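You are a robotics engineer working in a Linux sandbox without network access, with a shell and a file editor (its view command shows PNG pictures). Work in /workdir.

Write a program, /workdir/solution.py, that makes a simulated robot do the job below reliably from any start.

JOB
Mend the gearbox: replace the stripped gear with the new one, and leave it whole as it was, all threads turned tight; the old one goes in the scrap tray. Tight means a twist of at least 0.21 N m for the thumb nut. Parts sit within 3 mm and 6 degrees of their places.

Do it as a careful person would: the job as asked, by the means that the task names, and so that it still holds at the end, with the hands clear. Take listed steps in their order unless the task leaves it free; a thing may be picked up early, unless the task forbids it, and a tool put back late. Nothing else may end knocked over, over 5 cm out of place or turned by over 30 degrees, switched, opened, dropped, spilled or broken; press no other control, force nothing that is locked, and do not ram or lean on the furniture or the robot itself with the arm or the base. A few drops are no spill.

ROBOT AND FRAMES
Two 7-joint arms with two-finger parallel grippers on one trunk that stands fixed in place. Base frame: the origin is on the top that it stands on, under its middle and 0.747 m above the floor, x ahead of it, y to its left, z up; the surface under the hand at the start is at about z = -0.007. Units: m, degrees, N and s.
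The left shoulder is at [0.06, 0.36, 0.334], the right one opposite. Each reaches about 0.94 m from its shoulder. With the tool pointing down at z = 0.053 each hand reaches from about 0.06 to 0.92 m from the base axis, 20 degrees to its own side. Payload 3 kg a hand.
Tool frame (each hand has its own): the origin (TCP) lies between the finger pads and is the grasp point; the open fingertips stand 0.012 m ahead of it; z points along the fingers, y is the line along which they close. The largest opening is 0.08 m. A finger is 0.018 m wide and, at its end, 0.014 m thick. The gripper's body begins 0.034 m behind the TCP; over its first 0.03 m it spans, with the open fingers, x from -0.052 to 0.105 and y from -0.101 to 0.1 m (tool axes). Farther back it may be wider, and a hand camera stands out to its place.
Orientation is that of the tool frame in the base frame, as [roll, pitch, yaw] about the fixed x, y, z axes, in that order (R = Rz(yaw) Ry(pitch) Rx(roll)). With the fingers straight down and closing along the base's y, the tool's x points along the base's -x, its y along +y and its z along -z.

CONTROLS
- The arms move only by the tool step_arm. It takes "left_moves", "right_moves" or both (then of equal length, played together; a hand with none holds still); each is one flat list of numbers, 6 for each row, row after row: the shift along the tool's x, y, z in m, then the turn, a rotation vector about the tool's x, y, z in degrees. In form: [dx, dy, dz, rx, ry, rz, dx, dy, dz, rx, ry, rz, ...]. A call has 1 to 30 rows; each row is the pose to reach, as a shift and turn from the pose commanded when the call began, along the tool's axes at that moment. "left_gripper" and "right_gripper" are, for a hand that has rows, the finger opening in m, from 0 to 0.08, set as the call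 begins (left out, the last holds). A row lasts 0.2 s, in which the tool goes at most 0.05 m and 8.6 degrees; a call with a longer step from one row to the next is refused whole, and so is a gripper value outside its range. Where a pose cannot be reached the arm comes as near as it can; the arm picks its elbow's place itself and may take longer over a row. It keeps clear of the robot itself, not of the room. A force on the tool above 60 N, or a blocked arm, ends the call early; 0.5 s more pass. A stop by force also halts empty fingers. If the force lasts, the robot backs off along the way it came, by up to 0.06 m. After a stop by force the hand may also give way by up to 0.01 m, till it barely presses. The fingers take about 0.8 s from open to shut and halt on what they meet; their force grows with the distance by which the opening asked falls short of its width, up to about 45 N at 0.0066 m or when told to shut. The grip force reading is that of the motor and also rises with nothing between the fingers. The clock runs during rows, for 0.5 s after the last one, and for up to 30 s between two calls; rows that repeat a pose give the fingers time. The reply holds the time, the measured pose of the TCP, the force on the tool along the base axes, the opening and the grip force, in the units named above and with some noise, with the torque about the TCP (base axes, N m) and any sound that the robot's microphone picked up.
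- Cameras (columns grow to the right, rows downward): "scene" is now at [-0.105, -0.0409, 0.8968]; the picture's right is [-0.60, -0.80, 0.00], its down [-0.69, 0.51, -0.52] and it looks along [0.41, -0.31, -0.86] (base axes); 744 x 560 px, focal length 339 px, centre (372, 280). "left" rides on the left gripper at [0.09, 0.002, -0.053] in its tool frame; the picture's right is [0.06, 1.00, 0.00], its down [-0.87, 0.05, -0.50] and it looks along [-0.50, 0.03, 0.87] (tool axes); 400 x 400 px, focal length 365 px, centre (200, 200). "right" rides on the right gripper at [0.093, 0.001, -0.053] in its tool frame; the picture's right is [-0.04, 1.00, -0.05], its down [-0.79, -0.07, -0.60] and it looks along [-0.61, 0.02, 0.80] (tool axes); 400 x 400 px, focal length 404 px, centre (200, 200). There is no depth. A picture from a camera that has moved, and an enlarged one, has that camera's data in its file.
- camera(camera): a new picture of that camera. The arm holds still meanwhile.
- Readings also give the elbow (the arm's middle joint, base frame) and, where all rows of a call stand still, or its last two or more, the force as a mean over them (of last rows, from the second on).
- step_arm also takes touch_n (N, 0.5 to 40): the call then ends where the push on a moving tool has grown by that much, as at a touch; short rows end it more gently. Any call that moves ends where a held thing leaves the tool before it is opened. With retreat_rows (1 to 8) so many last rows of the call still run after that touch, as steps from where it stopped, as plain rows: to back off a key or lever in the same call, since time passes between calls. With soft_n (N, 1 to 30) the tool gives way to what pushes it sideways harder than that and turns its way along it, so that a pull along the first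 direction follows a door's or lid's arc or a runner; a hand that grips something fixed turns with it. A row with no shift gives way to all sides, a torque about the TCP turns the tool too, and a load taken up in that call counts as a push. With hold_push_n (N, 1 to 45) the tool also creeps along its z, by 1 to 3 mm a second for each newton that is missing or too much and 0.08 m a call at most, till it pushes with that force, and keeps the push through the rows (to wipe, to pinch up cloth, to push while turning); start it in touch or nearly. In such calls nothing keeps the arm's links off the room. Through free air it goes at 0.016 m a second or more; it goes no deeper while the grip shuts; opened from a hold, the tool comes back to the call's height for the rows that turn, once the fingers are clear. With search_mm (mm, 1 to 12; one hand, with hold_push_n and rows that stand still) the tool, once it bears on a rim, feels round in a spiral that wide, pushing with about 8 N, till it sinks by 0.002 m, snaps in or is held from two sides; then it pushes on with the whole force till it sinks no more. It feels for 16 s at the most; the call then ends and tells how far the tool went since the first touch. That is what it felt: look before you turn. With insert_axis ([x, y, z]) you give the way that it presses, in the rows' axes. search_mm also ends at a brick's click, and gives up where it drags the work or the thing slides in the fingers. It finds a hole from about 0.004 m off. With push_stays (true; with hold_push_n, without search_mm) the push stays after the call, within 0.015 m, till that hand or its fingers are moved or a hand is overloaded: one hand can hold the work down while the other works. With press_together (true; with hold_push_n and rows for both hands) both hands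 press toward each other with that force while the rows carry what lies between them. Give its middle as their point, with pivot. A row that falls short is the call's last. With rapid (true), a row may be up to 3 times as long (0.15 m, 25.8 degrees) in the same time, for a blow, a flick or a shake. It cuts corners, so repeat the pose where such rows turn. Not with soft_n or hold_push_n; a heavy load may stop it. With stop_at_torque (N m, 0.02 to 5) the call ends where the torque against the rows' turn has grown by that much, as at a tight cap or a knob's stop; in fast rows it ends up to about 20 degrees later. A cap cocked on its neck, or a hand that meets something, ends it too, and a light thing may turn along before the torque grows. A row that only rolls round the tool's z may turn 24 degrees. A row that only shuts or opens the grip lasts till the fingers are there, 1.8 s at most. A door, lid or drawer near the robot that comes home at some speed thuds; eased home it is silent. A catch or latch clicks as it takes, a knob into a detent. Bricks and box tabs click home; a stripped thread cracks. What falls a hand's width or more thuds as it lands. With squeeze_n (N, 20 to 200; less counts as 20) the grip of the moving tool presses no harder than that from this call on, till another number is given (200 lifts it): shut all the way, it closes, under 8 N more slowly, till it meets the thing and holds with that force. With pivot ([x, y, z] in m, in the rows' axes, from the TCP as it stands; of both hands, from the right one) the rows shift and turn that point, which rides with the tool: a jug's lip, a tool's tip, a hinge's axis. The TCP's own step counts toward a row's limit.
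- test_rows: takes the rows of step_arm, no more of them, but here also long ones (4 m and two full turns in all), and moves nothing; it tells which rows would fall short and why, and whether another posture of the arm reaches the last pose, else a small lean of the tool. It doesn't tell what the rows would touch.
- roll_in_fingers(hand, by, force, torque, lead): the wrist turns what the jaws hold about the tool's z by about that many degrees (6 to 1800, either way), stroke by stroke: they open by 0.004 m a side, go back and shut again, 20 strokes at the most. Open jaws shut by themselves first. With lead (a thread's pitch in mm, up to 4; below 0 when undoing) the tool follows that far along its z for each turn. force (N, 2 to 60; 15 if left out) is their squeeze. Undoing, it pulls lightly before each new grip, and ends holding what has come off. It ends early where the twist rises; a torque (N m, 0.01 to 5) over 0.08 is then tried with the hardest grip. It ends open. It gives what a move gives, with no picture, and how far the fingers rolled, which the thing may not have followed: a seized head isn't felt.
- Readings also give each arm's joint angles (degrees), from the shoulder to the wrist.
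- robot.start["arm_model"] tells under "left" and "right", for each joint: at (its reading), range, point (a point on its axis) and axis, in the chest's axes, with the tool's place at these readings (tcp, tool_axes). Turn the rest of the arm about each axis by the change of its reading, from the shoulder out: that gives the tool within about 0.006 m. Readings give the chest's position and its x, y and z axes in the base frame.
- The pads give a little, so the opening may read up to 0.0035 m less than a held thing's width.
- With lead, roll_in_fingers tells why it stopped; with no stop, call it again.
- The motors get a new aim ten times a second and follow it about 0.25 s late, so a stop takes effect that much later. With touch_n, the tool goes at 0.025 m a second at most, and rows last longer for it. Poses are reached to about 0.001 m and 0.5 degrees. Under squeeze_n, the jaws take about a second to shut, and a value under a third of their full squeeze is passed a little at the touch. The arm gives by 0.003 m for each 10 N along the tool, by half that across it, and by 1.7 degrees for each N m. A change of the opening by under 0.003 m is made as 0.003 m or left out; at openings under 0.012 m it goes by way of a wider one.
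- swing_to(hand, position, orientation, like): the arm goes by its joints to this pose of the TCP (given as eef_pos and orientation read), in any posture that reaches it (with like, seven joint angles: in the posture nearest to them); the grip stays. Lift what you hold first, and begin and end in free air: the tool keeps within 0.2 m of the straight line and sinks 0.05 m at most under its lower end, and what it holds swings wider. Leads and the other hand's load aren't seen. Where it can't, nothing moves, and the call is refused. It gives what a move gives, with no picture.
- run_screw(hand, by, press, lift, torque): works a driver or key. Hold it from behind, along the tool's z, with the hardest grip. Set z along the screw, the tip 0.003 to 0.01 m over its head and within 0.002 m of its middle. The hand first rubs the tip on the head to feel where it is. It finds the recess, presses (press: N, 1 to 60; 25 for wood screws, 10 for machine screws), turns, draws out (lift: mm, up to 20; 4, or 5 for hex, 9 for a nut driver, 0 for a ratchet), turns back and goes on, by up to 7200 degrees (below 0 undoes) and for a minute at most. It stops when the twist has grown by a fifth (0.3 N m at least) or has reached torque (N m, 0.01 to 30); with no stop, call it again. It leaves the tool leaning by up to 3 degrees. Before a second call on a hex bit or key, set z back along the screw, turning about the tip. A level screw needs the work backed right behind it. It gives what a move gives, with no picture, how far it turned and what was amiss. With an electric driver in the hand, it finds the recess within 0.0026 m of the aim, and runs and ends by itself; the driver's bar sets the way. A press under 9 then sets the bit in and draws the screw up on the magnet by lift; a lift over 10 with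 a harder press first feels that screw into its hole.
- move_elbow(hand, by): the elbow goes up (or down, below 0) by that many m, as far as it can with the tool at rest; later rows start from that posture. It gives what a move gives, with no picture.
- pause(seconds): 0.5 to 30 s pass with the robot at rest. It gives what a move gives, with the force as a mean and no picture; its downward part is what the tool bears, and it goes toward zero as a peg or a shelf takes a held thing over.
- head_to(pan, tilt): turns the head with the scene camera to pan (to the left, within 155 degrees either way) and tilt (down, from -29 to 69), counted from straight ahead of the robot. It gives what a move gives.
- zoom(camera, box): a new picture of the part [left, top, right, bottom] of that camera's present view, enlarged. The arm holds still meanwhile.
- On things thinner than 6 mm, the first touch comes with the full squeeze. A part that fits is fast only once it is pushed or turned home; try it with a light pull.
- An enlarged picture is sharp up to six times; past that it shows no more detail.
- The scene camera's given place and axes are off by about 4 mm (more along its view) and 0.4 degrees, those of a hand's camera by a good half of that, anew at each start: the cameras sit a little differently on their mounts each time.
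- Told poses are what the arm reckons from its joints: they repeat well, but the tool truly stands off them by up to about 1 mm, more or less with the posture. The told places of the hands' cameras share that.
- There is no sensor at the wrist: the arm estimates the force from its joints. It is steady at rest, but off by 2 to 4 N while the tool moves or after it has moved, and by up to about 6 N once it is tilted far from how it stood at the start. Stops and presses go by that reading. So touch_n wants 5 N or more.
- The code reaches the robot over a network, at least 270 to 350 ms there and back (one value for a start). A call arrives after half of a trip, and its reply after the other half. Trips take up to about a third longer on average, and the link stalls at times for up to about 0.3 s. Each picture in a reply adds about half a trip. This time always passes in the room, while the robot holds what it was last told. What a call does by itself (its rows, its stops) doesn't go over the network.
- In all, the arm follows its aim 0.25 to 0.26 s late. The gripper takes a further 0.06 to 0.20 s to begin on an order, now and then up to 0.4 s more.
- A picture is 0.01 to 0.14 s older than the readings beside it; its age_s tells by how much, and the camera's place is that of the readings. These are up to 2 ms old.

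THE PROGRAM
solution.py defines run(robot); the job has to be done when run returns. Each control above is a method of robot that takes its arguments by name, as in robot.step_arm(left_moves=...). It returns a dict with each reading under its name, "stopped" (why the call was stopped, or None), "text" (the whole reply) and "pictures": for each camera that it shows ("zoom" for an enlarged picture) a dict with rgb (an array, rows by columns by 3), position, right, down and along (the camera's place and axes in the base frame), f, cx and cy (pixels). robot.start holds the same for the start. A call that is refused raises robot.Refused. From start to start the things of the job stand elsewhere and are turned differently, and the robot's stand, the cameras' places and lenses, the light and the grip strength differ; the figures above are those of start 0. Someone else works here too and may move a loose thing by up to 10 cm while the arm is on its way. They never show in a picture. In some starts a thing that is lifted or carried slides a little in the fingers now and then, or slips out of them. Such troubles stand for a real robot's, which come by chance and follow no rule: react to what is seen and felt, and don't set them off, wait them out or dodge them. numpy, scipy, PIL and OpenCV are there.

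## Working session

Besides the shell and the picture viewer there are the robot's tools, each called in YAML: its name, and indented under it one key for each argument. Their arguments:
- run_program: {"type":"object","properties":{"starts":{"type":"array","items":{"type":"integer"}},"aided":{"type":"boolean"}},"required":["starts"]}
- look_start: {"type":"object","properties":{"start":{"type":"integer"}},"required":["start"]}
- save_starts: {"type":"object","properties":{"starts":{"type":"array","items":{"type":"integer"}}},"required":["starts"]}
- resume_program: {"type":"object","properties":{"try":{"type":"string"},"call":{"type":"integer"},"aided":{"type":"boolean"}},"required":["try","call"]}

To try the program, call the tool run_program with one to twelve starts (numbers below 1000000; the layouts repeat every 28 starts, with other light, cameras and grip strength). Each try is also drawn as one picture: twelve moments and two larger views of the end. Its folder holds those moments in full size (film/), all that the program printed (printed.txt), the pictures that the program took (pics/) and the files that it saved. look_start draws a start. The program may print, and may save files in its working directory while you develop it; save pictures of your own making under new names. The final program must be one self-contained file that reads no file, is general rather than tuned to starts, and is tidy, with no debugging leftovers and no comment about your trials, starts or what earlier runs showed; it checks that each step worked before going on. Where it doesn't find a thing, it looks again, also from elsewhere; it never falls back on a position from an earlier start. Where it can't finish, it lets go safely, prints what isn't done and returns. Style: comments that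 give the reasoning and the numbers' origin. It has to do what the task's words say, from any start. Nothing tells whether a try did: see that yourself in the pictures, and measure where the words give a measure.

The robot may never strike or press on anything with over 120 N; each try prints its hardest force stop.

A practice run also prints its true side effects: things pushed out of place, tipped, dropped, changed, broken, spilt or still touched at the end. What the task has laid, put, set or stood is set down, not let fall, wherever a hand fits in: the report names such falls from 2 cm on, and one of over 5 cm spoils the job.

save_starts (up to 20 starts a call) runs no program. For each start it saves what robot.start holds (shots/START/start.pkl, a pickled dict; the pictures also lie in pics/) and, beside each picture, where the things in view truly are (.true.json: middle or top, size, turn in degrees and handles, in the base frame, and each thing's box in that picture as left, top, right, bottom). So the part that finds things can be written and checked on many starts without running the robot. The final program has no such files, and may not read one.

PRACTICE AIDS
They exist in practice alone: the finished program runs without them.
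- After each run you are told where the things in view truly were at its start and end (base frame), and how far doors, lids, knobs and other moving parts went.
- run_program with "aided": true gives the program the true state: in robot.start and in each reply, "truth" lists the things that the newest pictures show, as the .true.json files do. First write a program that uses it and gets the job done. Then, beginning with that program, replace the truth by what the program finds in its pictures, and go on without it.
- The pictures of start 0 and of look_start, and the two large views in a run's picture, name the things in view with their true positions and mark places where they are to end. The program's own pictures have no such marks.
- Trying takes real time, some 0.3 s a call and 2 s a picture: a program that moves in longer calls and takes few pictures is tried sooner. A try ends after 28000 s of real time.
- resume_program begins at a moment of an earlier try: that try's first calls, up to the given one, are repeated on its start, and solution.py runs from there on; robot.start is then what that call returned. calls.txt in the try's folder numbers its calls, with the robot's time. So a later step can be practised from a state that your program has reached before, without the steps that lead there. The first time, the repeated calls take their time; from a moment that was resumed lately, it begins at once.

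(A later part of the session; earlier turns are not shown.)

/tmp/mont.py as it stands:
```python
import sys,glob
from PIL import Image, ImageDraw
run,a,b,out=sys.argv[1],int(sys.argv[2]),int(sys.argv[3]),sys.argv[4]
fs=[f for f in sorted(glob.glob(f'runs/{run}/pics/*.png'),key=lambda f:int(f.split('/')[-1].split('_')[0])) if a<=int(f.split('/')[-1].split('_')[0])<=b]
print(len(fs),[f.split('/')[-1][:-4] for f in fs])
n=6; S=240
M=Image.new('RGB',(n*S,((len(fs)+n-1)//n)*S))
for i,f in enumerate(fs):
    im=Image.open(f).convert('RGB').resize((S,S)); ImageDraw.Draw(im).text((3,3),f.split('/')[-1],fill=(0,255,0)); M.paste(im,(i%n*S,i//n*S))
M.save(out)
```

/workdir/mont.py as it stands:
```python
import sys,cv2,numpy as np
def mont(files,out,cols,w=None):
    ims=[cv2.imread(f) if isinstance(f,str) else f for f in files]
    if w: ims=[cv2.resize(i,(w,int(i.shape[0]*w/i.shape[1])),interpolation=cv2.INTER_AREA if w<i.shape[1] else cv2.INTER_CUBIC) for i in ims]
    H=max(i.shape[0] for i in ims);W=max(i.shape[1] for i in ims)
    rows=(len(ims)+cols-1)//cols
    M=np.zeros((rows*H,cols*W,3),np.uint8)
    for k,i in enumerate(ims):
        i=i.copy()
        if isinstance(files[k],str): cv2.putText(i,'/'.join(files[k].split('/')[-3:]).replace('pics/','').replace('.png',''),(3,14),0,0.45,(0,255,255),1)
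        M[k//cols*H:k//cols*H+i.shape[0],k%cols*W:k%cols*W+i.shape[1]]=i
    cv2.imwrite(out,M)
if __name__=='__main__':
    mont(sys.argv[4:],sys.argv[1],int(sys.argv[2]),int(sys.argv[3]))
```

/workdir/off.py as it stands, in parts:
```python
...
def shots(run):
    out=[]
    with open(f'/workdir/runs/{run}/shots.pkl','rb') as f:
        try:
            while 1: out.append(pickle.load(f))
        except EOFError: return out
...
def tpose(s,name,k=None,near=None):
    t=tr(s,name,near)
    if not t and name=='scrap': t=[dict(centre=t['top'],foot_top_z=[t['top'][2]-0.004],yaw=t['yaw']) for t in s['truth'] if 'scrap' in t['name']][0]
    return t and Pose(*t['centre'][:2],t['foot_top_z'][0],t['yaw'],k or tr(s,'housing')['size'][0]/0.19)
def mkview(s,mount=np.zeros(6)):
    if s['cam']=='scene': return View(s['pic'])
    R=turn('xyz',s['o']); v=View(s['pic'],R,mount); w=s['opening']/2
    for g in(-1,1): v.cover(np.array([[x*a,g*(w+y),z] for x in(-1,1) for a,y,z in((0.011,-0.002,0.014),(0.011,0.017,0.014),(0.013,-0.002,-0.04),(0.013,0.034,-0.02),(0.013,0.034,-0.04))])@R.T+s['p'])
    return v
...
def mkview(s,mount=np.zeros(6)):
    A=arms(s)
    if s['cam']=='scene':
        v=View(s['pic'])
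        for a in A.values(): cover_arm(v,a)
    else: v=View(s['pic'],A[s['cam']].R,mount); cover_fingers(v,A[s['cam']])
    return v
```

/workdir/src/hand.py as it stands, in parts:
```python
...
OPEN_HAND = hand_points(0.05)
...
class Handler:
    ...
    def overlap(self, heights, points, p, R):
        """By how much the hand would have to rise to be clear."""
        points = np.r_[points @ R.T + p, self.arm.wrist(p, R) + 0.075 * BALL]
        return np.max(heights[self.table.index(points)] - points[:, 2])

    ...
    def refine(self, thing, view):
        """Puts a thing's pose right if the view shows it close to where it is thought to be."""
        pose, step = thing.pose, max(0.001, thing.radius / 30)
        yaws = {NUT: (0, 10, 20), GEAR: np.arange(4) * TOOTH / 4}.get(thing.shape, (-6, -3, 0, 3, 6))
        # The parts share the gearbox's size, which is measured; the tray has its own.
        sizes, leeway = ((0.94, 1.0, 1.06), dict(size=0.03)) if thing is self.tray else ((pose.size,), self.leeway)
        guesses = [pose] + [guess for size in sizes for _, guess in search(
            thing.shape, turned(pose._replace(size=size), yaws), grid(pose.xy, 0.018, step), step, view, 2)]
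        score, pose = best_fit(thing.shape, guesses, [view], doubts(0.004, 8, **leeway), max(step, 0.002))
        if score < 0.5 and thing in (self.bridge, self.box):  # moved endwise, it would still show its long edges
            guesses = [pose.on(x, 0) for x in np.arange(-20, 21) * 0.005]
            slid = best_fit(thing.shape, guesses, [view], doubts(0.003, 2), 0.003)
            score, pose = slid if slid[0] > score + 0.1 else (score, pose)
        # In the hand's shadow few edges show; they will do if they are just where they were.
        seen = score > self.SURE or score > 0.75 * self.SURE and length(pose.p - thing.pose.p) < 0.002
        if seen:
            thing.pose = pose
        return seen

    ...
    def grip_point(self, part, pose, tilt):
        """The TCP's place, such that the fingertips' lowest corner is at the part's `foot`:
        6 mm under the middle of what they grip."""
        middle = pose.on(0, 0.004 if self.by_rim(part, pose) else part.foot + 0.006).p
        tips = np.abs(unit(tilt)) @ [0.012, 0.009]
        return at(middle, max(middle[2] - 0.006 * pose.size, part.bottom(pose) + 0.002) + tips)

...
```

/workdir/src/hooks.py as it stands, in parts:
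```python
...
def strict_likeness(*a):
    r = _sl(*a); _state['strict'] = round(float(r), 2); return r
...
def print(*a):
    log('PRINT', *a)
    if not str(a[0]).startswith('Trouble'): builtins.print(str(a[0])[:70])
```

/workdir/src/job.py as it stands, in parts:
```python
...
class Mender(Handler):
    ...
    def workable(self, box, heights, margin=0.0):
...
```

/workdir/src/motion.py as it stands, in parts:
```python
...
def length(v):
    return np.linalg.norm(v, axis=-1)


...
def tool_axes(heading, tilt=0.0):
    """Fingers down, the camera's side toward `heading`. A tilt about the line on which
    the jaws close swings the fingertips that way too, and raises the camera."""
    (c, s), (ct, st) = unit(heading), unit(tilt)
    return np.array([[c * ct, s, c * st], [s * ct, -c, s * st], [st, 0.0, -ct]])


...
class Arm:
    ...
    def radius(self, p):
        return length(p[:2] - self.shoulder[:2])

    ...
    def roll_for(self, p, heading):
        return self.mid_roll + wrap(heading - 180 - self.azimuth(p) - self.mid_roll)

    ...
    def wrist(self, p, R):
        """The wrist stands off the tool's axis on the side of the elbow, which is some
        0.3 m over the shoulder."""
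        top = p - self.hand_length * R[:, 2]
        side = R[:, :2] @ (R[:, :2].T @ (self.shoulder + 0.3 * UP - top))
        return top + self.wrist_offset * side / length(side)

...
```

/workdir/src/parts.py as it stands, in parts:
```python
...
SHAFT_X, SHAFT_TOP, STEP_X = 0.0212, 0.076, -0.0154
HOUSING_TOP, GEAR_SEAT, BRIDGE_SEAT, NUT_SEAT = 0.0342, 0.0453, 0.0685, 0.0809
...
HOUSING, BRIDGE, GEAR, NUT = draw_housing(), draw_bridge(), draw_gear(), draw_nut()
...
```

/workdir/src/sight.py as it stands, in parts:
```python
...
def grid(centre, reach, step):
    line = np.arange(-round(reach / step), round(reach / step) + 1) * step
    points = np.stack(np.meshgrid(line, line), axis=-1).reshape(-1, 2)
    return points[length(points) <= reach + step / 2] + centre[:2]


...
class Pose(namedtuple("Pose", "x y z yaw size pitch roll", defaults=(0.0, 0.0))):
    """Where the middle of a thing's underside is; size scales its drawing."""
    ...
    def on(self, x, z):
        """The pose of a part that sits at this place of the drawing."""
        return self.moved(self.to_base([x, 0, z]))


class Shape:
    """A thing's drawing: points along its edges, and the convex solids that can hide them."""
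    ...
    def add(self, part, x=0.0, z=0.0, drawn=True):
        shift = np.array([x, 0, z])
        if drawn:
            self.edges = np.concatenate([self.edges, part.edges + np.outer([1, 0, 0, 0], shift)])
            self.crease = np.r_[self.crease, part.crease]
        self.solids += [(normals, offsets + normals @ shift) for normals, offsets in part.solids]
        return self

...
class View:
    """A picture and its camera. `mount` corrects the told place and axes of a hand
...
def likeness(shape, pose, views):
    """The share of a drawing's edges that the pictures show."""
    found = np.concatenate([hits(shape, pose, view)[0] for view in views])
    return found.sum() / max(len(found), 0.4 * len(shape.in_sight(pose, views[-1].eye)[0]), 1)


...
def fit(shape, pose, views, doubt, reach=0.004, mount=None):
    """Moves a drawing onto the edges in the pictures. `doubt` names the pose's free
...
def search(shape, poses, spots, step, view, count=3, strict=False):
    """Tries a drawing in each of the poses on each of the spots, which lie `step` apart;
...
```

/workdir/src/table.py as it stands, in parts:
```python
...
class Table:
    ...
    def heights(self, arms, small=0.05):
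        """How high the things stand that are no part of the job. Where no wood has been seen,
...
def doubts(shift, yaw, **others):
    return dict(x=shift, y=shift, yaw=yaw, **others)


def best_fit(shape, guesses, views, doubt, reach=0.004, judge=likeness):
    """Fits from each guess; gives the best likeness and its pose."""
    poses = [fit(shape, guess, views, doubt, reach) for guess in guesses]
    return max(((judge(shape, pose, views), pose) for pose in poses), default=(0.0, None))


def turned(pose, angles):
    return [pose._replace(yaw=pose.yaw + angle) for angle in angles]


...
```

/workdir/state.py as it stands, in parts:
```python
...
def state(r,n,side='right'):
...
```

```bash
cd /workdir && python3 /tmp/mont.py 042_start135 225 366 /tmp/m135.png; cat off.py | head -60; cat build.sh
```

```text
30 ['240_right', '241_right', '243_right', '251_right', '256_right', '258_right', '268_right', '270_right', '276_right', '281_right', '288_right', '290_right', '292_right', '295_right', '299_right', '301_right', '308_right', '310_right', '314_right', '317_right', '325_right', '328_right', '330_right', '332_right', '335_right', '337_right', '339_right', '343_right', '347_right', '366_right']
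# offline helpers
import pickle,glob,sys,time
for f in ['hdr.py','src/motion.py','src/sight.py','src/parts.py','src/table.py','src/hand.py','src/job.py']:
    try: exec(compile(open('/workdir/'+f).read(),f,'exec'))
    except FileNotFoundError: pass
from mont import mont
np.set_printoptions(precision=4,suppress=True,linewidth=200)
def shots(run):
    out=[]
    with open(f'/workdir/runs/{run}/shots.pkl','rb') as f:
        try:
            while 1: out.append(pickle.load(f))
        except EOFError: return out
def tr(s,name,near=None):
    c=[t for t in s['truth'] if name in t['name'] and 'centre' in t and 'size' in t]
    if not c: return None
    return c[0] if near is None else min(c,key=lambda t:length(np.array(t['centre'][:2])-near[:2]))
def tpose(s,name,k=None,near=None):
    t=tr(s,name,near)
    if not t and name=='scrap': t=[dict(centre=t['top'],foot_top_z=[t['top'][2]-0.004],yaw=t['yaw']) for t in s['truth'] if 'scrap' in t['name']][0]
    return t and Pose(*t['centre'][:2],t['foot_top_z'][0],t['yaw'],k or tr(s,'housing')['size'][0]/0.19)
def mkview(s,mount=np.zeros(6)):
    if s['cam']=='scene': return View(s['pic'])
    R=turn('xyz',s['o']); v=View(s['pic'],R,mount); w=s['opening']/2
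    for g in(-1,1): v.cover(np.array([[x*a,g*(w+y),z] for x in(-1,1) for a,y,z in((0.011,-0.002,0.014),(0.011,0.017,0.014),(0.013,-0.002,-0.04),(0.013,0.034,-0.02),(0.013,0.034,-0.04))])@R.T+s['p'])
    return v
def draw(view,items,size=400,crop=None,gain=True):
    im=view.rgb; o=np.zeros(2); h=max(im.shape[:2])
    if crop is not None:
        px=outline(*items[0],view)[1]; px=px[sample(view.open,px)>.5] if (sample(view.open,px)>.5).any() else px; h=np.ptp(px,axis=0).max()*crop; o=(px.max(0)+px.min(0))/2-h/2
    z=size/h; im=cv2.warpAffine(im,np.array([[z,0,-o[0]*z],[0,z,-o[1]*z]]),(size,size if crop else int(im.shape[0]*z)),flags=cv2.INTER_CUBIC)
    im=np.uint8(np.clip(255*(np.clip(im,0,255)/np.percentile(im,99))**0.7 if gain else im,0,255))[...,::-1].copy()
    for sh,po in items:
        px=outline(sh,po,view)[1]
        for q in (px[sample(view.open,px)>.5]-o)*z: cv2.circle(im,tuple(int(v) for v in np.round(q)),1 if size>450 else 0,(255,255,0),-1)
    return im
RUNS=[r.split('/')[-1] for r in sorted(glob.glob('/workdir/runs/01[345]_*'))]
class _R: pass
def arms(s):
    r=_R(); r.start=_START; return {h:Arm(r,h,s['readings']) for h in('left','right')}
_START=pickle.load(open('/workdir/shots/24/start.pkl','rb'))
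def mkview(s,mount=np.zeros(6)):
    A=arms(s)
    if s['cam']=='scene':
        v=View(s['pic'])
        for a in A.values(): cover_arm(v,a)
    else: v=View(s['pic'],A[s['cam']].R,mount); cover_fingers(v,A[s['cam']])
    return v
#!/bin/bash
cd /workdir; P="hdr.py src/motion.py src/sight.py src/parts.py src/table.py src/hand.py src/job.py"
if [ "$1" = final ]; then cat $P > solution.py; else cat $P src/dev.py src/hooks.py "$@" tail.py > solution.py; fi
python3 -m pyflakes solution.py 2>/dev/null | grep -v "redefin\|imported but"; python3 -c "import runpy,os;os.makedirs('/tmp/fk',exist_ok=True);os.chdir('/tmp/fk');runpy.run_path('/workdir/solution.py')"
```

```bash
cd /workdir && cat > /tmp/b135.py <<'E'
exec(open('/workdir/off.py').read())
import json
from PIL import Image
def load(run,n):
    f=f'/workdir/runs/{run}/pics/{n}_right'
    j=json.load(open(f+'.json')); j['rgb']=np.array(Image.open(f+'.png').convert('RGB')); return j
ims=[]
for n in (256,258,335,337,339,388,391,440,442,522,525):
    j=load('042_start135',n); v=View(j)
    ims.append(np.uint8(j['rgb'][...,::-1]))
    print(n,np.round(j['position'],4),np.round(j['along'],3))
cv2.imwrite('/tmp/m.png',np.vstack([np.hstack([cv2.resize(i,(300,300)) for i in (ims+[ims[0]*0])[k:k+4]]) for k in (0,4,8)]))
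E
python3 /tmp/b135.py
```

```text
Traceback (most recent call last):
  File "/tmp/b135.py", line 1, in <module>
    exec(open('/workdir/off.py').read())
    ~~~~^^^^^^^^^^^^^^^^^^^^^^^^^^^^^^^^
  File "<string>", line 6, in <module>
  File "/tmp/mont.py", line 3, in <module>
    run,a,b,out=sys.argv[1],int(sys.argv[2]),int(sys.argv[3]),sys.argv[4]
                ~~~~~~~~^^^
IndexError: list index out of range
```

View /tmp/m.png

```text
The path /tmp/m.png does not exist. Please provide a valid path.
```

```bash
cd /workdir && mv /tmp/mont.py /workdir/picmont.py && mv /tmp/b135.py . && python3 b135.py
```

```text
256 [ 0.4054 -0.3398  0.1334] [-0.244  0.571 -0.784]
258 [ 0.4049 -0.3402  0.1655] [-0.244  0.572 -0.783]
335 [ 0.451  -0.1771  0.1081] [-0.071  0.614 -0.786]
337 [ 0.3429 -0.1588  0.2069] [ 0.492  0.378 -0.784]
339 [ 0.4471 -0.1622  0.1081] [-0.075  0.613 -0.786]
388 [ 0.3468 -0.1685  0.2081] [ 0.499  0.37  -0.784]
391 [ 0.4591 -0.178   0.1083] [-0.108  0.609 -0.786]
440 [ 0.3461 -0.1677  0.2073] [ 0.502  0.364 -0.785]
442 [ 0.4585 -0.1767  0.1087] [-0.118  0.604 -0.788]
522 [ 0.3466 -0.1686  0.2077] [ 0.5    0.366 -0.785]
525 [ 0.445  -0.1399  0.1079] [-0.08   0.612 -0.787]
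```

View /tmp/m.png

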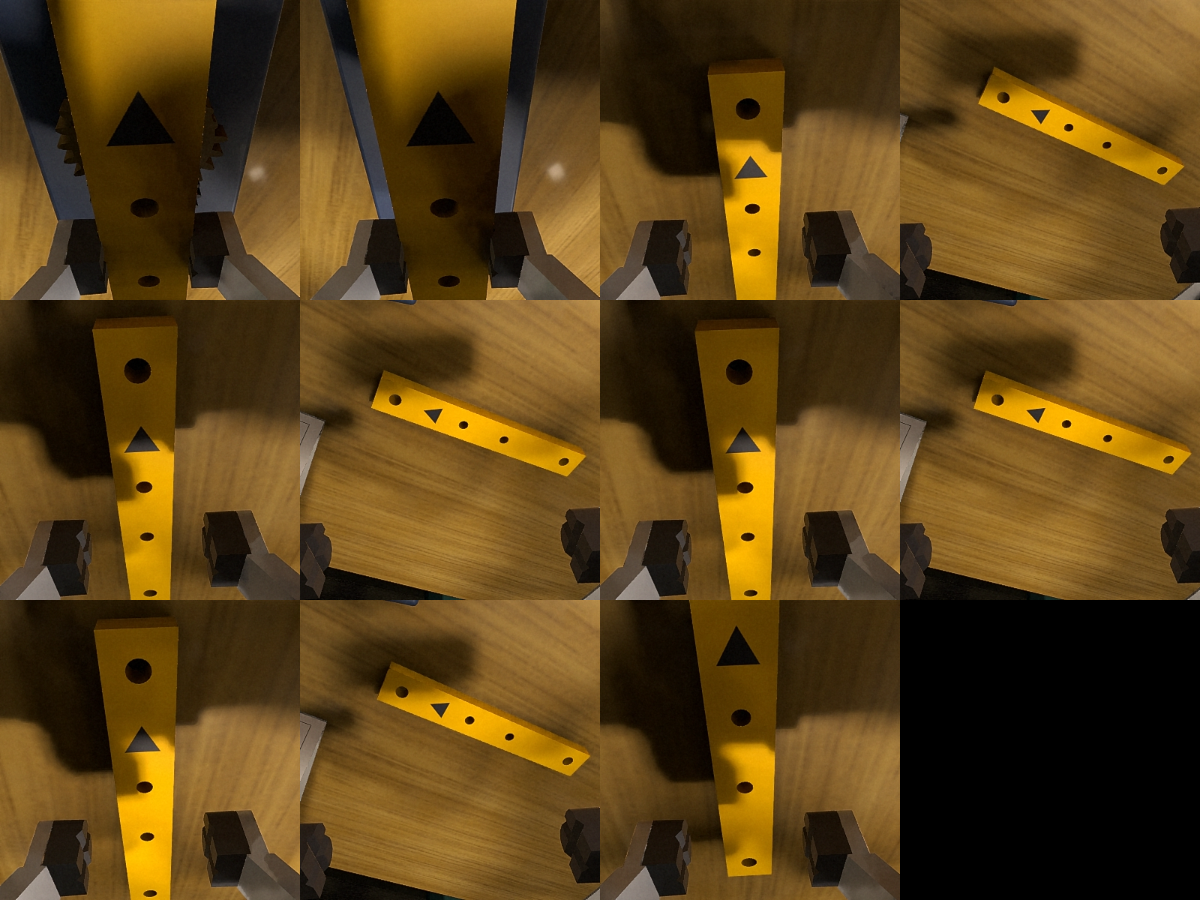

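```bash
cd /workdir && grep -n "def best_fit" -A14 src/*.py; cat >> b135.py <<'E'
from scipy.spatial.transform import Rotation
for a,b in ((337,339),(388,391),(440,442),(522,525)):
    va,vb=View(load('042_start135',a)),View(load('042_start135',b))
    spots=grid(np.array([0.445,-0.08]),0.06,0.003)
    best=None
    for z in (-0.015,-0.007,0,0.007):
        g=search(BRIDGE,[Pose(0,0,z,y,1.0) for y in range(-110,-50,3)],spots,0.003,va,2)
        s,p=best_fit(BRIDGE,[q for _,q in g],[va,vb],doubts(0.004,8,z=0.005,size=0.03),0.004)
        if best is None or s>best[0]: best=s,p
    s,p=best; print(a,b,round(s,2),np.round(p,4))
    for v in (va,vb):
        t=time.time()
        r=[best_fit(BRIDGE,[p.on(x,0)],[v],doubts(0.003,2),0.003) for x in np.arange(-12,13)*0.005]
        print('  ',' '.join(f'{q[0]:.2f}' for q in r), round(time.time()-t,2))
        print('  s',' '.join(f'{strict_likeness(BRIDGE,q[1],[v]):.2f}' for q in r))
E
python3 b135.py | tail -20
```

```text
src/hooks.py:20:def best_fit(*a):
src/hooks.py-21-    r = _bf(*a); _state['score'] = round(float(r[0]), 2); return r
src/hooks.py-22-_F = lambda s: [round(float(v), 1) for v in s.arm.reading('ft_force')]
src/hooks.py-23-_hook(Handler, 'find', lambda s, r, t, *a: None)
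src/hooks.py-24-_hook(Handler, 'refine', lambda s, r, t, v: (r, _state['score'], _err(t)))
src/hooks.py-25-_hook(Handler, 'seek', lambda s, r, t, *a: r and (r[0][0], _err(t, r[0][1]), [(round(float(a), 2), round(b.lean)) for a, b in r[1:4]]) or None)
src/hooks.py-26-_sl = strict_likeness
src/hooks.py-27-def strict_likeness(*a):
src/hooks.py-28-    r = _sl(*a); _state['strict'] = round(float(r), 2); return r
src/hooks.py-29-_hook(Handler, 'confirm', lambda s, r, t, *a: (r, _state['strict'] if t in s.parts else _state['score'], _err(t), 'z%.0f' % (1000 * (t.bottom(t.pose) - s.table.z))))
src/hooks.py-30-def _th(s, r, p): _state['h'] = s.hold.p; return (' see_hold', _state['score'], _err(p, s.held_pose(s.hold)))
src/hooks.py-31-_hook(Handler, 'take_hold', _th)
src/hooks.py-32-_hook(Handler, 'follow_slide', lambda s, r, v: (' see_hold', np.round(1000 * (s.hold.p - _state['h']), 1), _err(s.held, s.held_pose(s.hold))))
src/hooks.py-33-_hook(Handler, 'set_down', lambda s, r, p, h, t, *a: (r, p, t, *a))
src/hooks.py-34-_hook(Mender, 'choose_arm', lambda s, r: (s.arm.side, len(s.table.leaflets), _err(s.box), _err(s.new_gear), _err(s.tray)))
--
src/table.py:161:def best_fit(shape, guesses, views, doubt, reach=0.004, judge=likeness):
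src/table.py-162-    """Fits from each guess; gives the best likeness and its pose."""
src/table.py-163-    poses = [fit(shape, guess, views, doubt, reach) for guess in guesses]
src/table.py-164-    return max(((judge(shape, pose, views), pose) for pose in poses), default=(0.0, None))
src/table.py-165-
src/table.py-166-
src/table.py-167-def turned(pose, angles):
src/table.py-168-    return [pose._replace(yaw=pose.yaw + angle) for angle in angles]
src/table.py-169-
src/table.py-170-
src/table.py-171-def spot_things(table, view):
src/table.py-172-    """The likeliest gearbox, new gear and tray in a view of the table, with their likeness.
src/table.py-173-    Colour only picks the spots worth trying; the edges decide."""
src/table.py-174-    kinds = table.colours(view)
src/table.py-175-    if not kinds:
337 339 0.85 [  0.4373  -0.0429  -0.0017 -85.0187   1.026    0.       0.    ]
   0.49 0.51 0.48 0.48 0.49 0.52 0.51 0.50 0.51 0.51 0.52 0.80 0.80 0.54 0.54 0.53 0.52 0.51 0.50 0.52 0.47 0.45 0.46 0.45 0.43 0.14
  s 0.12 0.18 0.09 0.04 0.09 0.15 0.09 0.05 0.08 0.06 0.08 0.75 0.78 0.10 0.13 0.09 0.08 0.07 0.10 0.18 0.08 0.07 0.17 0.13 0.13
   0.54 0.54 0.54 0.53 0.60 0.60 0.56 0.56 0.57 0.56 0.57 0.59 0.91 0.57 0.59 0.58 0.58 0.59 0.61 0.65 0.65 0.57 0.61 0.63 0.64 0.12
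  s 0.22 0.21 0.17 0.13 0.24 0.25 0.15 0.15 0.13 0.09 0.13 0.26 0.91 0.18 0.20 0.13 0.13 0.16 0.19 0.27 0.26 0.12 0.23 0.27 0.32
388 391 0.85 [  0.4422  -0.0592  -0.0013 -81.656    1.0238   0.       0.    ]
   0.50 0.50 0.50 0.48 0.50 0.53 0.50 0.50 0.51 0.51 0.52 0.79 0.80 0.55 0.56 0.53 0.51 0.51 0.50 0.52 0.47 0.45 0.46 0.47 0.46 0.13
  s 0.13 0.14 0.15 0.03 0.10 0.14 0.08 0.05 0.09 0.05 0.11 0.77 0.80 0.09 0.12 0.05 0.07 0.06 0.09 0.17 0.08 0.06 0.18 0.14 0.16
   0.56 0.54 0.54 0.53 0.54 0.61 0.57 0.56 0.57 0.57 0.58 0.59 0.91 0.58 0.61 0.58 0.59 0.61 0.61 0.65 0.65 0.57 0.60 0.63 0.64 0.12
  s 0.26 0.19 0.19 0.11 0.10 0.24 0.19 0.16 0.11 0.09 0.15 0.27 0.91 0.15 0.20 0.18 0.14 0.13 0.18 0.28 0.27 0.08 0.21 0.25 0.29
440 442 0.86 [  0.4398  -0.0581  -0.0021 -80.7842   1.0292   0.       0.    ]
   0.51 0.51 0.50 0.50 0.52 0.55 0.52 0.52 0.52 0.52 0.53 0.82 0.82 0.55 0.55 0.52 0.51 0.51 0.49 0.52 0.47 0.45 0.46 0.47 0.45 0.13
  s 0.13 0.13 0.05 0.05 0.10 0.15 0.10 0.07 0.09 0.07 0.10 0.82 0.82 0.08 0.13 0.07 0.07 0.06 0.09 0.17 0.07 0.07 0.15 0.14 0.11
   0.56 0.53 0.54 0.53 0.55 0.60 0.57 0.56 0.57 0.57 0.58 0.61 0.91 0.58 0.61 0.58 0.59 0.61 0.60 0.65 0.65 0.57 0.61 0.63 0.65 0.13
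  s 0.25 0.18 0.19 0.09 0.13 0.23 0.17 0.13 0.11 0.10 0.16 0.30 0.91 0.15 0.22 0.18 0.15 0.13 0.16 0.27 0.26 0.09 0.26 0.26 0.30
522 525 0.86 [  0.4373  -0.0577  -0.0023 -83.921    1.0311   0.       0.    ]
   0.50 0.51 0.50 0.49 0.51 0.54 0.52 0.50 0.51 0.50 0.52 0.82 0.82 0.52 0.55 0.52 0.51 0.50 0.50 0.50 0.46 0.44 0.45 0.45 0.44 0.13
  s 0.14 0.15 0.08 0.03 0.10 0.16 0.10 0.05 0.09 0.06 0.08 0.82 0.82 0.08 0.14 0.06 0.08 0.10 0.12 0.17 0.10 0.06 0.17 0.14 0.15
   0.49 0.51 0.49 0.48 0.48 0.53 0.53 0.54 0.55 0.56 0.60 0.59 0.93 0.93 0.60 0.62 0.64 0.64 0.63 0.70 0.70 0.65 0.63 0.64 0.67 0.12
  s 0.21 0.30 0.19 0.10 0.11 0.24 0.11 0.12 0.15 0.13 0.21 0.09 0.93 0.93 0.16 0.19 0.18 0.16 0.16 0.29 0.29 0.15 0.08 0.18 0.30
```

```bash
cd /workdir && cat state.py | head -40; cat src/dev.py | head -40; cat s.sh; grep -n "refine" runs/041_start122/printed.txt | head -5 | cut -c1-200; ls runs/041_start122
```

```text
from off import *
from off import _R,_START
def state(r,n,side='right'):
    S=[s for s in shots(r) if s['n']<=n]; rb=_R(); rb.start=_START; M=Mender(rb); T=M.table
    M.arm=[a for a in M.arms if a.side==side][0]
    V=[mkview(s) for s in S if s['n']<22 or 'measure_box' in str(s['tag'])]; T.find_top(V[0]); T.find_leaflets(V[0])
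    for v in V: T.cover_leaflets(v); T.note(v)
    for th,nm in((M.box,'housing'),(M.new_gear,'new gear'),(M.tray,'scrap')):
        th.pose=tpose(S[6],nm,1.0 if nm=='scrap' else None); T.bare|=T.patch(th.hull(),0.025); th.pose=tpose(S[-1],nm,1.0 if nm=='scrap' else None)
    T.z=M.box.pose.z; M.arm.readings.update(S[-1]['readings']); M.arm.resync(1.0)
    return M,S
def hmap(M,*ign):
    h=M.heights(*ign)-M.table.z; im=cv2.applyColorMap(np.uint8(np.clip(np.sqrt(np.maximum(h,0)/0.3),0,1)*255),cv2.COLORMAP_JET); im[~M.table.top]//=2
    return cv2.resize(im[::-1,::-1][30:200,110:380],None,fx=2.4,fy=2.4,interpolation=0)
import builtins, pickle, time as _time
_f = open('log.txt', 'w')
_shots = open('shots.pkl', 'wb')
_state = {'n': 0, 'truth': [], 't': 0}
def _fmt(x):
    if isinstance(x, (float, np.floating)): return '%g' % round(x, 4 if abs(x) < 2 else 1)
    if isinstance(x, (np.ndarray, list, tuple)) and np.ndim(np.array(x, dtype=object)) > 0: return '[' + ','.join(_fmt(v) for v in x) + ']'
    return str(x)
def log(*a): builtins.print(_state['n'], 't%.0f' % _state['t'], *[_fmt(x) for x in a], file=_f, flush=True)
def T(name, near=None):
    c = [t for t in _state['truth'] if name in t['name'] and 'centre' in t]
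    if not c: return None
    return c[0] if near is None else min(c, key=lambda t: np.linalg.norm(np.array(t['centre'][:len(near)]) - near))
def TS(name, near=None):
    t = T(name, near)
    return 'T(none)' if t is None else ('T(%s %s y%s t%s)' % (name, t['centre'], t.get('yaw'), t.get('tilt'))).replace(', ', ',')
class Spy:
    def __init__(s, r):
        s._r = r; s.start = r.start; s.Refused = r.Refused; s._last = dict(r.start); _state['truth'] = r.start.get('truth', [])
        s._c = open('trace.txt', 'w')
    def __getattr__(s, name):
        def call(**k):
            try:
                r = getattr(s._r, name)(**k)
            except s.Refused as e:
                log('REFUSED', name, str(e)[:200]); raise
            _state['n'] += 1; _state['t'] = r.get('t', _state['t'])
            if 'truth' in r:
                names = {t['name'] for t in r['truth']}
                _state['truth'] = r['truth'] + [t for t in _state['truth'] if t['name'] not in names]
            s._last.update(r)
            h = 'left' if 'left_moves' in k or k.get('hand') == 'left' else 'right'
            brief = {a: ((np.round(b, 3).tolist() if isinstance(b, (float, list)) else b) if 'moves' not in a else (len(b) // 6, [round(x, 4) for x in b[-6:]])) for a, b in k.items()}
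            extra = [l for l in r['text'].split('\n') if not l.startswith(('t:', 'left_', 'right_', 'left joints', 'right joints', 'chest', 'head', 'taken', 'stops so far'))]
            builtins.print(_state['n'], _state['t'], name, str(brief).replace(' ', ''), *[str(r.get(h + x, '')).replace(' ', '') for x in ('_eef_pos', '_orientation', '_ft_force', '_ft_torque', '_opening', '_grasp_force', '_joint angles')], extra, file=s._c, flush=True)
            for c, p in r.get('pictures', {}).items():
                cam = k.get('camera', c)
                pickle.dump(dict(n=_state['n'], tag=_state.get('tag'), cam=cam, pic=p, truth=_state['truth'], p=s._last.get(cam + '_eef_pos'), o=s._last.get(cam + '_orientation'), opening=s._last.get(cam + '_opening'), readings={a: b for a, b in s._last.items() if a.startswith(('left_', 'right_'))}), _shots); _shots.flush()
            return r
        return call
#!/bin/bash
python3 sm.py "$@" | cut -c1-${W:-125} | sed -E 's/ t[0-9]+ / /; s/ yaw[-0-9.]+//; s/thumb //; s/confirm True/c/; s/ (putting|taking|fitting|leaving) [^:]*:/:/'
calls.txt
film
film.png
log.txt
pics
printed.txt
shots.pkl
solution.py
trace.txt
```

```bash
cd /workdir && grep -n "refine\|measure_box" runs/041_start122/log.txt | head -12 | cut -c1-220; sed -n 1,19p src/hooks.py | cut -c1-250; nproc
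```

```text
4:21 t42 refine True 0.6 gearbox err[1.0 -5.0 3.4] yaw-0.0 lean0/0
5:47 t93 measure_box gearbox err[0.5 -0.0 0.3] yaw0.1 lean0/0 0.9739 [0.184,0.087,0.091] [-0.0028,-0.0039,0.0026,-0.1068,-0.0203,-0.1344] [0,0]
6:50 t113 refine True 0.93 tray err[-1.8 -1.4 0.3] yaw0.2 lean0/0
7:54 t120 refine True 0.83 new gear err[-0.2 -0.8 0.3] yaw-0.4 lean0/0
9:65 t142 refine True 0.71 gearbox err[0.6 -0.1 0.3] yaw0.0 lean0/0
10:76 t163 refine True 0.72 gearbox err[-0.2 0.1 0.3] yaw0.7 lean0/0
12:78 t165 refine True 0.72 gearbox err[-0.1 -0.1 0.3] yaw0.6 lean0/0
13:102 t209 measure_box gearbox err[0.3 -0.1 0.3] yaw0.4 lean0/0 0.9724 [0.184,0.087,0.091] [-0.0026,-0.0038,0.0028,-0.1122,-0.0832,-0.0797] [0,0]
14:104 t225 refine True 0.72 gearbox err[-0.2 -0.2 0.3] yaw0.6 lean0/0
29:157 t339 refine True 0.68 gearbox err[-0.5 -1.0 0.3] yaw-0.2 lean0/0
30:159 t341 refine True 0.68 gearbox err[-0.5 -1.0 0.3] yaw-0.2 lean0/0
32:166 t356 refine True 0.93 tray err[-2.2 -1.4 0.3] yaw0.2 lean0/0

def _err(thing, pose=None):
    pose = pose or thing.pose
    name = {'gearbox': 'housing', 'tray': 'scrap'}.get(thing.name, thing.name)
    t = T(name, pose.xy)
    if not t or 'foot_top_z' not in t: return '%s %s lean%.0f' % (thing.name, _fmt(list(pose[:4])), pose.lean)
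    e = 1000 * (np.r_[pose.on(0, thing.height / 2).xy - t['centre'][:2], pose.on(0, thing.height / 2).z - t['centre'][2] if pose.lean > 3 else pose.z - t['foot_top_z'][0]])
    return '%s err[%.1f %.1f %.1f] yaw%.1f lean%.0f/%s' % (thing.name, *e, wrap(pose.yaw - t.get('yaw', 0), thing.period), pose.lean, t.get('tilt'))
def _hook(cls, name, after):
    f = getattr(cls, name)
    def g(self, *a, **k):
        old = _state.get('tag'); _state['tag'] = name + ' ' + str(getattr(a[0], 'name', '') if a else ''); _state['me'] = self
        try: r = f(self, *a, **k)
        finally: _state['tag'] = old
        o = after(self, r, *a)
        if o is not None: log(name, *o)
        return r
    setattr(cls, name, g)
_bf = best_fit
2
```

```bash
cd /workdir && cat > slidetest.py <<'E'
from off import *
import re
WB=Shape().add(HOUSING).add(BRIDGE,0,BRIDGE_SEAT).add(GEAR,SHAFT_X,GEAR_SEAT,drawn=False)
rows=[]
for run in sorted(glob.glob('runs/038_*')+glob.glob('runs/041_*')):
    r=run.split('/')[-1]
    try: S={s['n']:s for s in shots(r)}
    except Exception as e: continue
    mount=None
    for l in open(run+'/log.txt'):
        w=l.split()
        if len(w)>3 and w[2]=='measure_box':
            m=re.findall(r'\[([^\]]*)\]',l); mount=np.array(eval('['+m[2]+']')); size=float(l.split('lean')[1].split()[1])
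        if len(w)>5 and w[2]=='refine' and w[3]=='True' and w[5] in('gearbox','bridge') and mount is not None and int(w[0]) in S:
            s=S[int(w[0])]; v=mkview(s,mount); p=tpose(s,'housing' if w[5]=='gearbox' else 'bridge',size)
            if not p: continue
            sc,sh,p=max(((b:=best_fit(sh,[p],[v],doubts(0.003,2),0.003))[0],i,b[1]) for i,sh in enumerate([BRIDGE] if w[5]=='bridge' else [HOUSING,WB]))
            sh=BRIDGE if w[5]=='bridge' else [HOUSING,WB][sh]
            t=time.process_time()
            F=[q for q in (fit(sh,p.on(x,0),[v],doubts(0.003,2),0.003) for x in np.arange(-20,21)*0.005) if length(q.xy-p.xy)>0.004]
            fl=max(likeness(sh,q,[v]) for q in F); t=time.process_time()-t
            rows.append((r,int(w[0]),w[5],sc,fl,strict_likeness(sh,p,[v]),max(strict_likeness(sh,q,[v]) for q in F),t))
pickle.dump(rows,open('/tmp/slide.pkl','wb'))
for k in('gearbox','bridge'):
    R=[x for x in rows if x[2]==k]; A=np.array([x[3:] for x in R]); print(k,len(R))
    for nm,c in (('true',A[:,0]),('false',A[:,1]),('diff',A[:,0]-A[:,1]),('strue',A[:,2]),('sfalse',A[:,3]),('sdiff',A[:,2]-A[:,3]),('t',A[:,4])): print(nm,np.percentile(c,[0,1,5,25,50,75,95,100]).round(2))
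    for x in sorted(R,key=lambda x:x[3]-x[4])[:5]: print(x[:3],np.round(x[3:],2))
E
timeout 570 python3 slidetest.py
```

```text
(no output)
```

```bash
cd /workdir && sed -i "s/and int(w\[0\]) in S:/and int(w[0]) in S and (w[5]=='bridge' or int(w[0])%4==0):/" slidetest.py && (time OMP_NUM_THREADS=1 OPENBLAS_NUM_THREADS=1 timeout 570 python3 slidetest.py)
```

```text
gearbox 118
true [0.1  0.4  0.43 0.5  0.54 0.58 0.65 0.68]
false [0.15 0.25 0.31 0.37 0.4  0.46 0.53 0.57]
diff [-0.05  0.04  0.05  0.1   0.12  0.16  0.2   0.22]
strue [0.04 0.35 0.37 0.47 0.53 0.57 0.65 0.68]
sfalse [0.08 0.11 0.11 0.13 0.16 0.21 0.29 0.32]
sdiff [-0.03  0.22  0.24  0.29  0.34  0.39  0.47  0.54]
t [0.5  0.51 0.52 0.84 0.89 0.94 1.03 1.07]
('041_start133', 288, 'gearbox') [0.1  0.15 0.04 0.08 0.5 ]
('041_start133', 84, 'gearbox') [0.43 0.39 0.37 0.11 0.89]
('041_start133', 112, 'gearbox') [0.43 0.39 0.37 0.12 0.91]
('041_start126', 836, 'gearbox') [0.46 0.42 0.36 0.14 0.78]
('038_start113', 1084, 'gearbox') [0.47 0.43 0.47 0.24 0.89]
bridge 55
true [0.63 0.63 0.68 0.73 0.8  0.85 0.9  0.92]
false [0.45 0.46 0.46 0.53 0.59 0.66 0.7  0.71]
diff [0.1  0.1  0.11 0.17 0.21 0.25 0.28 0.29]
strue [0.63 0.63 0.67 0.73 0.78 0.85 0.9  0.92]
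sfalse [0.15 0.15 0.17 0.19 0.25 0.32 0.46 0.56]
sdiff [0.27 0.27 0.32 0.46 0.52 0.6  0.65 0.67]
t [0.19 0.19 0.2  0.21 0.22 0.23 0.24 0.24]
('038_start117', 291, 'bridge') [0.73 0.63 0.73 0.45 0.21]
('041_start133', 493, 'bridge') [0.63 0.53 0.63 0.31 0.24]
('038_start114', 278, 'bridge') [0.7  0.6  0.67 0.28 0.22]
('041_start130', 253, 'bridge') [0.77 0.65 0.74 0.25 0.22]
('041_start124', 302, 'bridge') [0.84 0.71 0.84 0.5  0.21]
real	2m32.908s
user	2m31.789s
sys	0m0.943s
```

```bash
cd /workdir && PYTHONPATH=/workdir python3 - <<'E'
p='src/hand.py'; s=open(p).read()
old='''        if score < 0.5 and thing in (self.bridge, self.box):  # moved endwise, it would still show its long edges
            guesses = [pose.on(x, 0) for x in np.arange(-20, 21) * 0.005]
            slid = best_fit(thing.shape, guesses, [view], doubts(0.003, 2), 0.003)
            score, pose = slid if slid[0] > score + 0.1 else (score, pose)
'''
new='''        if thing in (self.bridge, self.box):  # moved endwise, by up to 10 cm, it would still show its long edges
            guesses = [pose.on(x, 0) for x in np.arange(-20, 21) * 0.005]
            best, slid = best_fit(thing.shape, guesses, [view], doubts(0.003, 2), 0.003, strict_likeness)
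            if best > strict_likeness(thing.shape, pose, [view]) + 0.12:
                score, pose = likeness(thing.shape, slid, [view]), slid
'''
assert old in s; open(p,'w').write(s.replace(old,new))
E
./build.sh; sed -n 278,288p src/job.py
```

```text
                if self.next_lead(box, goal, heights, room) and self.next_lead(goal, self.home or box, heights, room))

    def work_place(self, *ignored):
        """The nearest pose in which the gearbox can be worked on and blocks nothing, or None."""
        wider = ndimage.maximum_filter(self.floor_plan(*ignored)[0], 5)  # a walk ends up to 1 cm off
        blocked = self.side_stances(None, *ignored).count(None)  # by other things than the gearbox
        goals = self.places(lambda goal: self.workable(goal, wider, 0.012), 0.015, 17, *ignored)
        return next((goal for goal in goals if self.side_stances(goal, *ignored).count(None) == blocked), None)

    def walk(self, goal, there):
        """The gearbox weighs nearly what a hand may carry, so it is walked like a cupboard:
```

run_program:
  starts: [135,140,141]
  aided: true

```text
start 135: the program ran to its end; ended at 1449 s after 720 calls; force stops 0; side effects: none; picture: runs/043_start135/film.png
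truly, at the start (base frame, m): gearbox housing middle [0.331, -0.28, 0.048], turned -79.0 degrees; step gear middle [0.328, -0.264, 0.053], turned -79.0 degrees; new gear middle [0.333, -0.428, 0.01], turned -144.0 degrees; gear bridge middle [0.331, -0.28, 0.077], turned -79.0 degrees; thumb nut middle [0.317, -0.203, 0.092], turned 11.0 degrees; thumb nut middle [0.345, -0.357, 0.094], turned 151.0 degrees; stripped gear middle [0.335, -0.302, 0.058], turned -79.0 degrees; scrap tray top [0.45, -0.622, 0.004], turned -123.0 degrees; motor pinion middle [0.322, -0.231, 0.042], turned to 0.0 degrees (shut 0.0, open 360.0); gearbox leaflet middle [0.615, -0.371, 0.13], turned -85.0 degrees; scrap tray middle [0.45, -0.622, 0.013], turned -123.0 degrees
truly, at the end (base frame, m): gearbox housing middle [0.332, -0.28, 0.048], turned -82.0 degrees; step gear middle [0.33, -0.263, 0.053], turned -83.0 degrees; new gear middle [0.336, -0.301, 0.058], turned -53.0 degrees; gear bridge middle [0.333, -0.279, 0.077], turned -82.0 degrees; thumb nut middle [0.322, -0.202, 0.091], turned 75.0 degrees; thumb nut middle [0.343, -0.357, 0.091], turned 91.0 degrees; stripped gear middle [0.447, -0.62, 0.014], turned -174.0 degrees; scrap tray top [0.45, -0.622, 0.004], turned -123.0 degrees
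truly, parts that move: motor pinion turns from 0 (shut) to 360 (open) degrees: 0 at the start, 0 to 0 on the way, 0 at the end
The gearbox is mended; its nuts took 0.42 and 0.53 N m.

start 140: the program ran to its end; ended at 1537 s after 768 calls; force stops 0; side effects: none; picture: runs/043_start140/film.png
truly, at the start (base frame, m): gearbox housing middle [0.312, -0.27, 0.042], turned -84.0 degrees; step gear middle [0.31, -0.254, 0.047], turned -84.0 degrees; new gear middle [0.269, -0.564, 0.004], turned 178.0 degrees; gear bridge middle [0.312, -0.27, 0.071], turned -84.0 degrees; thumb nut middle [0.304, -0.191, 0.086], turned -84.0 degrees; thumb nut middle [0.32, -0.35, 0.086], turned -84.0 degrees; stripped gear middle [0.314, -0.293, 0.052], turned -84.0 degrees; scrap tray top [0.42, -0.518, -0.003], turned -79.0 degrees; scrap tray middle [0.42, -0.518, 0.007], turned -79.0 degrees; gearbox leaflet middle [0.612, -0.315, 0.131], turned -82.0 degrees; wheel motor middle [0.306, 0.275, 0.018], turned -84.0 degrees
truly, at the end (base frame, m): gearbox housing middle [0.312, -0.271, 0.042], turned -85.0 degrees; step gear middle [0.31, -0.254, 0.047], turned -85.0 degrees; new gear middle [0.314, -0.293, 0.052], turned -85.0 degrees; gear bridge middle [0.312, -0.271, 0.071], turned -85.0 degrees; thumb nut middle [0.305, -0.191, 0.086], turned 106.0 degrees; thumb nut middle [0.319, -0.35, 0.086], turned 33.0 degrees; stripped gear middle [0.422, -0.52, 0.008], turned -164.0 degrees; scrap tray top [0.42, -0.519, -0.003], turned -79.0 degrees
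truly, parts that move: motor pinion turns from 0 (shut) to 360 (open) degrees: -0 at the start, -0 to -0 on the way, -0 at the end
The gearbox is mended; its nuts took 0.76 and 0.52 N m.

start 141: the program ran to its end; ended at 1729 s after 780 calls; force stops 0; side effects: none; picture: runs/043_start141/film.png
truly, at the start (base frame, m): gearbox housing middle [0.232, -0.221, 0.044], turned -164.0 degrees; step gear middle [0.246, -0.217, 0.049], turned -164.0 degrees; new gear middle [0.377, -0.169, 0.009], turned -55.0 degrees; gear bridge middle [0.232, -0.221, 0.071], turned -164.0 degrees; thumb nut middle [0.303, -0.201, 0.084], turned -164.0 degrees; thumb nut middle [0.161, -0.241, 0.086], turned 107.0 degrees; stripped gear middle [0.212, -0.226, 0.054], turned -164.0 degrees; scrap tray top [0.522, -0.417, 0.002], turned -63.0 degrees; gearbox leaflet middle [0.585, -0.063, 0.139], turned -81.0 degrees; scrap tray middle [0.522, -0.417, 0.012], turned -63.0 degrees
truly, at the end (base frame, m): gearbox housing middle [0.231, -0.219, 0.044], turned -165.0 degrees; step gear middle [0.246, -0.215, 0.049], turned -173.0 degrees; new gear middle [0.212, -0.225, 0.054], turned 46.0 degrees; gear bridge middle [0.232, -0.219, 0.071], turned -165.0 degrees; thumb nut middle [0.302, -0.2, 0.084], turned 71.0 degrees; thumb nut middle [0.161, -0.238, 0.084], turned 7.0 degrees; stripped gear middle [0.522, -0.416, 0.012], turned 33.0 degrees; scrap tray top [0.522, -0.417, 0.002], turned -63.0 degrees
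truly, parts that move: motor pinion turns from 0 (shut) to 360 (open) degrees: -0 at the start, -0 to 12.2 on the way, 12.2 at the end
The gearbox is mended; its nuts took 0.54 and 0.55 N m.
```

```bash
cd /workdir && grep -n "def reaches" -B12 -A22 src/motion.py; grep -h "slid\|refine" runs/043_start135/log.txt | grep bridge | cut -c1-120; python3 picmont.py 042_start141 150 330 /tmp/m141.png
```

```text
115-        return self.aim_p.copy(), bearing(x), np.degrees(np.arcsin(x[2]))
116-
117-    def wrist(self, p, R):
118-        """The wrist stands off the tool's axis on the side of the elbow, which is some
119-        0.3 m over the shoulder."""
120-        top = p - self.hand_length * R[:, 2]
121-        side = R[:, :2] @ (R[:, :2].T @ (self.shoulder + 0.3 * UP - top))
122-        return top + self.wrist_offset * side / length(side)
123-
124-    def too_near(self, p, R):
125-        return self.radius(self.wrist(p, R)) < self.STRETCH[0]
126-
127:    def reaches(self, p, R):
128-        return (not self.too_near(p, R) and length(self.wrist(p, R) - self.shoulder) < self.STRETCH[1]
129-                and abs(self.roll_for(p, bearing(R[:, 0])) - self.mid_roll) < self.roll_span)
130-
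131-    def play(self, poses, grip=None, **options):
132-        """Runs through these base-frame poses, a row each; tells why it stopped, if it did."""
133-        while poses:
134-            rows = []
135-            for p, R in poses[:30]:
136-                spin = Rotation.from_matrix(self.aim_R.T @ R).as_rotvec(degrees=True)
137-                if rows and length(spin - rows[-1][3:]) > 90:
138-                    break  # rotation vectors jump at half a turn
139-                rows.append(np.r_[self.aim_R.T @ (p - self.aim_p), spin])
140-            order = {f"{self.side}_moves": np.round(np.ravel(rows), 6).tolist()}
141-            if grip is not None:
142-                order[f"{self.side}_gripper"] = float(min(grip, 0.08))
143-            reply = self.robot.step_arm(**order, **options)
144-            self.readings.update(reply)
145-            self.aim_p, self.aim_R = poses[len(rows) - 1]
146-            if reply["stopped"] or "hold_push_n" in options:
147-                self.resync(1.0)
148-            if reply["stopped"]:
149-                return reply["stopped"]
221 t500 follow_slide  see_hold [0,-0,-0.2] bridge err[-0.3 -0.9 -0.1] yaw-0.2 lean0/0
292 t657 refine True 0.82 bridge err[-0.6 -0.8 0.3] yaw-0.4 lean0/0
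295 t663 refine True 0.92 bridge err[-0.1 -1.2 0.3] yaw-0.4 lean0/0
302 t674 follow_slide  see_hold [-0,-0,0.6] bridge err[-0.1 -1.1 0.5] yaw-0.4 lean0/0
26 ['191_right', '192_right', '194_right', '202_right', '218_right', '222_right', '263_right', '264_right', '266_right', '274_right', '278_right', '280_right', '282_right', '284_right', '287_right', '290_right', '294_right', '297_right', '300_right', '303_right', '306_right', '310_right', '313_right', '324_right', '326_right', '328_right']
```

```bash
cd /workdir && cat > b141.py <<'E'
from state import *
import json
from PIL import Image
def load(f):
    j=json.load(open(f[:-4]+'.json')); j['rgb']=np.array(Image.open(f).convert('RGB')); return j
for st,lo,hi in((141,275,330),(140,330,420)):
    M,S=state(f'043_start{st}',110)
    p0=M.box.pose; print(st,np.round(p0,3), M.arm.shoulder, M.arm.STRETCH, M.arm.roll_span)
    WB=Shape().add(HOUSING).add(BRIDGE,0,BRIDGE_SEAT) if st==141 else HOUSING
    for f in sorted(glob.glob(f'runs/042_start{st}/pics/*right.png')):
        n=int(f.split('/')[-1].split('_')[0])
        if not lo<=n<=hi: continue
        v=View(load(f))
        if v.eye[2]<0.17: continue
        g=search(WB,turned(p0,range(-30,31,3)),grid(p0.xy,0.07,0.004),0.004,v,3)
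        s,p=best_fit(WB,[q for _,q in g],[v],doubts(0.004,8,z=0.004),0.004)
        if s<0.4: continue
        M.box.pose=p; h=M.heights(M.box)
        q=M.grip_point(M.bridge,p.on(*M.bridge.seat),0)
        print(n,round(s,2),np.round(p[:4],3),'work',M.workable(p,h),[(round(M.arm.radius(M.arm.wrist(q,tool_axes(p.yaw+e,0))),3),round(M.arm.roll_for(q,p.yaw+e)-M.arm.mid_roll),round(M.overlap(h,OPEN_HAND,q,tool_axes(p.yaw+e,0)),3)) for e in(0,180)])
E
python3 b141.py 2>&1 | sed 's/np.float64//g'; python3 picmont.py 042_start141 274 313 /tmp/m141.png >/dev/null
```

```text
141 [  0.293  -0.051  -0.002 173.      0.968   0.      0.   ] [ 0.0601 -0.3599  0.334 ] (0.232, 0.69) 139.0
282 0.62 [  0.271  -0.123  -0.001 136.95 ] work False [((0.23), -136, (-0.069)), ((0.23), 44, (-0.069))]
140 [  0.312  -0.27   -0.007 -84.      1.053   0.      0.   ] [ 0.0601 -0.3599  0.334 ] (0.232, 0.69) 139.0
337 0.51 [  0.366  -0.269  -0.011 -76.09 ] work False [((0.231), 42, (-0.07)), ((0.231), -138, (-0.07))]
383 0.44 [  0.367  -0.267  -0.01  -76.104] work False [((0.232), 42, (-0.071)), ((0.232), -138, (-0.071))]
392 0.51 [  0.364  -0.268  -0.011 -76.868] work False [((0.229), 41, (-0.07)), ((0.229), -139, (-0.07))]
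396 0.51 [  0.364  -0.266  -0.01  -76.833] work False [((0.23), 41, (-0.071)), ((0.23), -139, (-0.071))]
414 0.52 [  0.364  -0.269  -0.011 -76.86 ] work False [((0.229), 41, (-0.07)), ((0.229), -139, (-0.07))]
```

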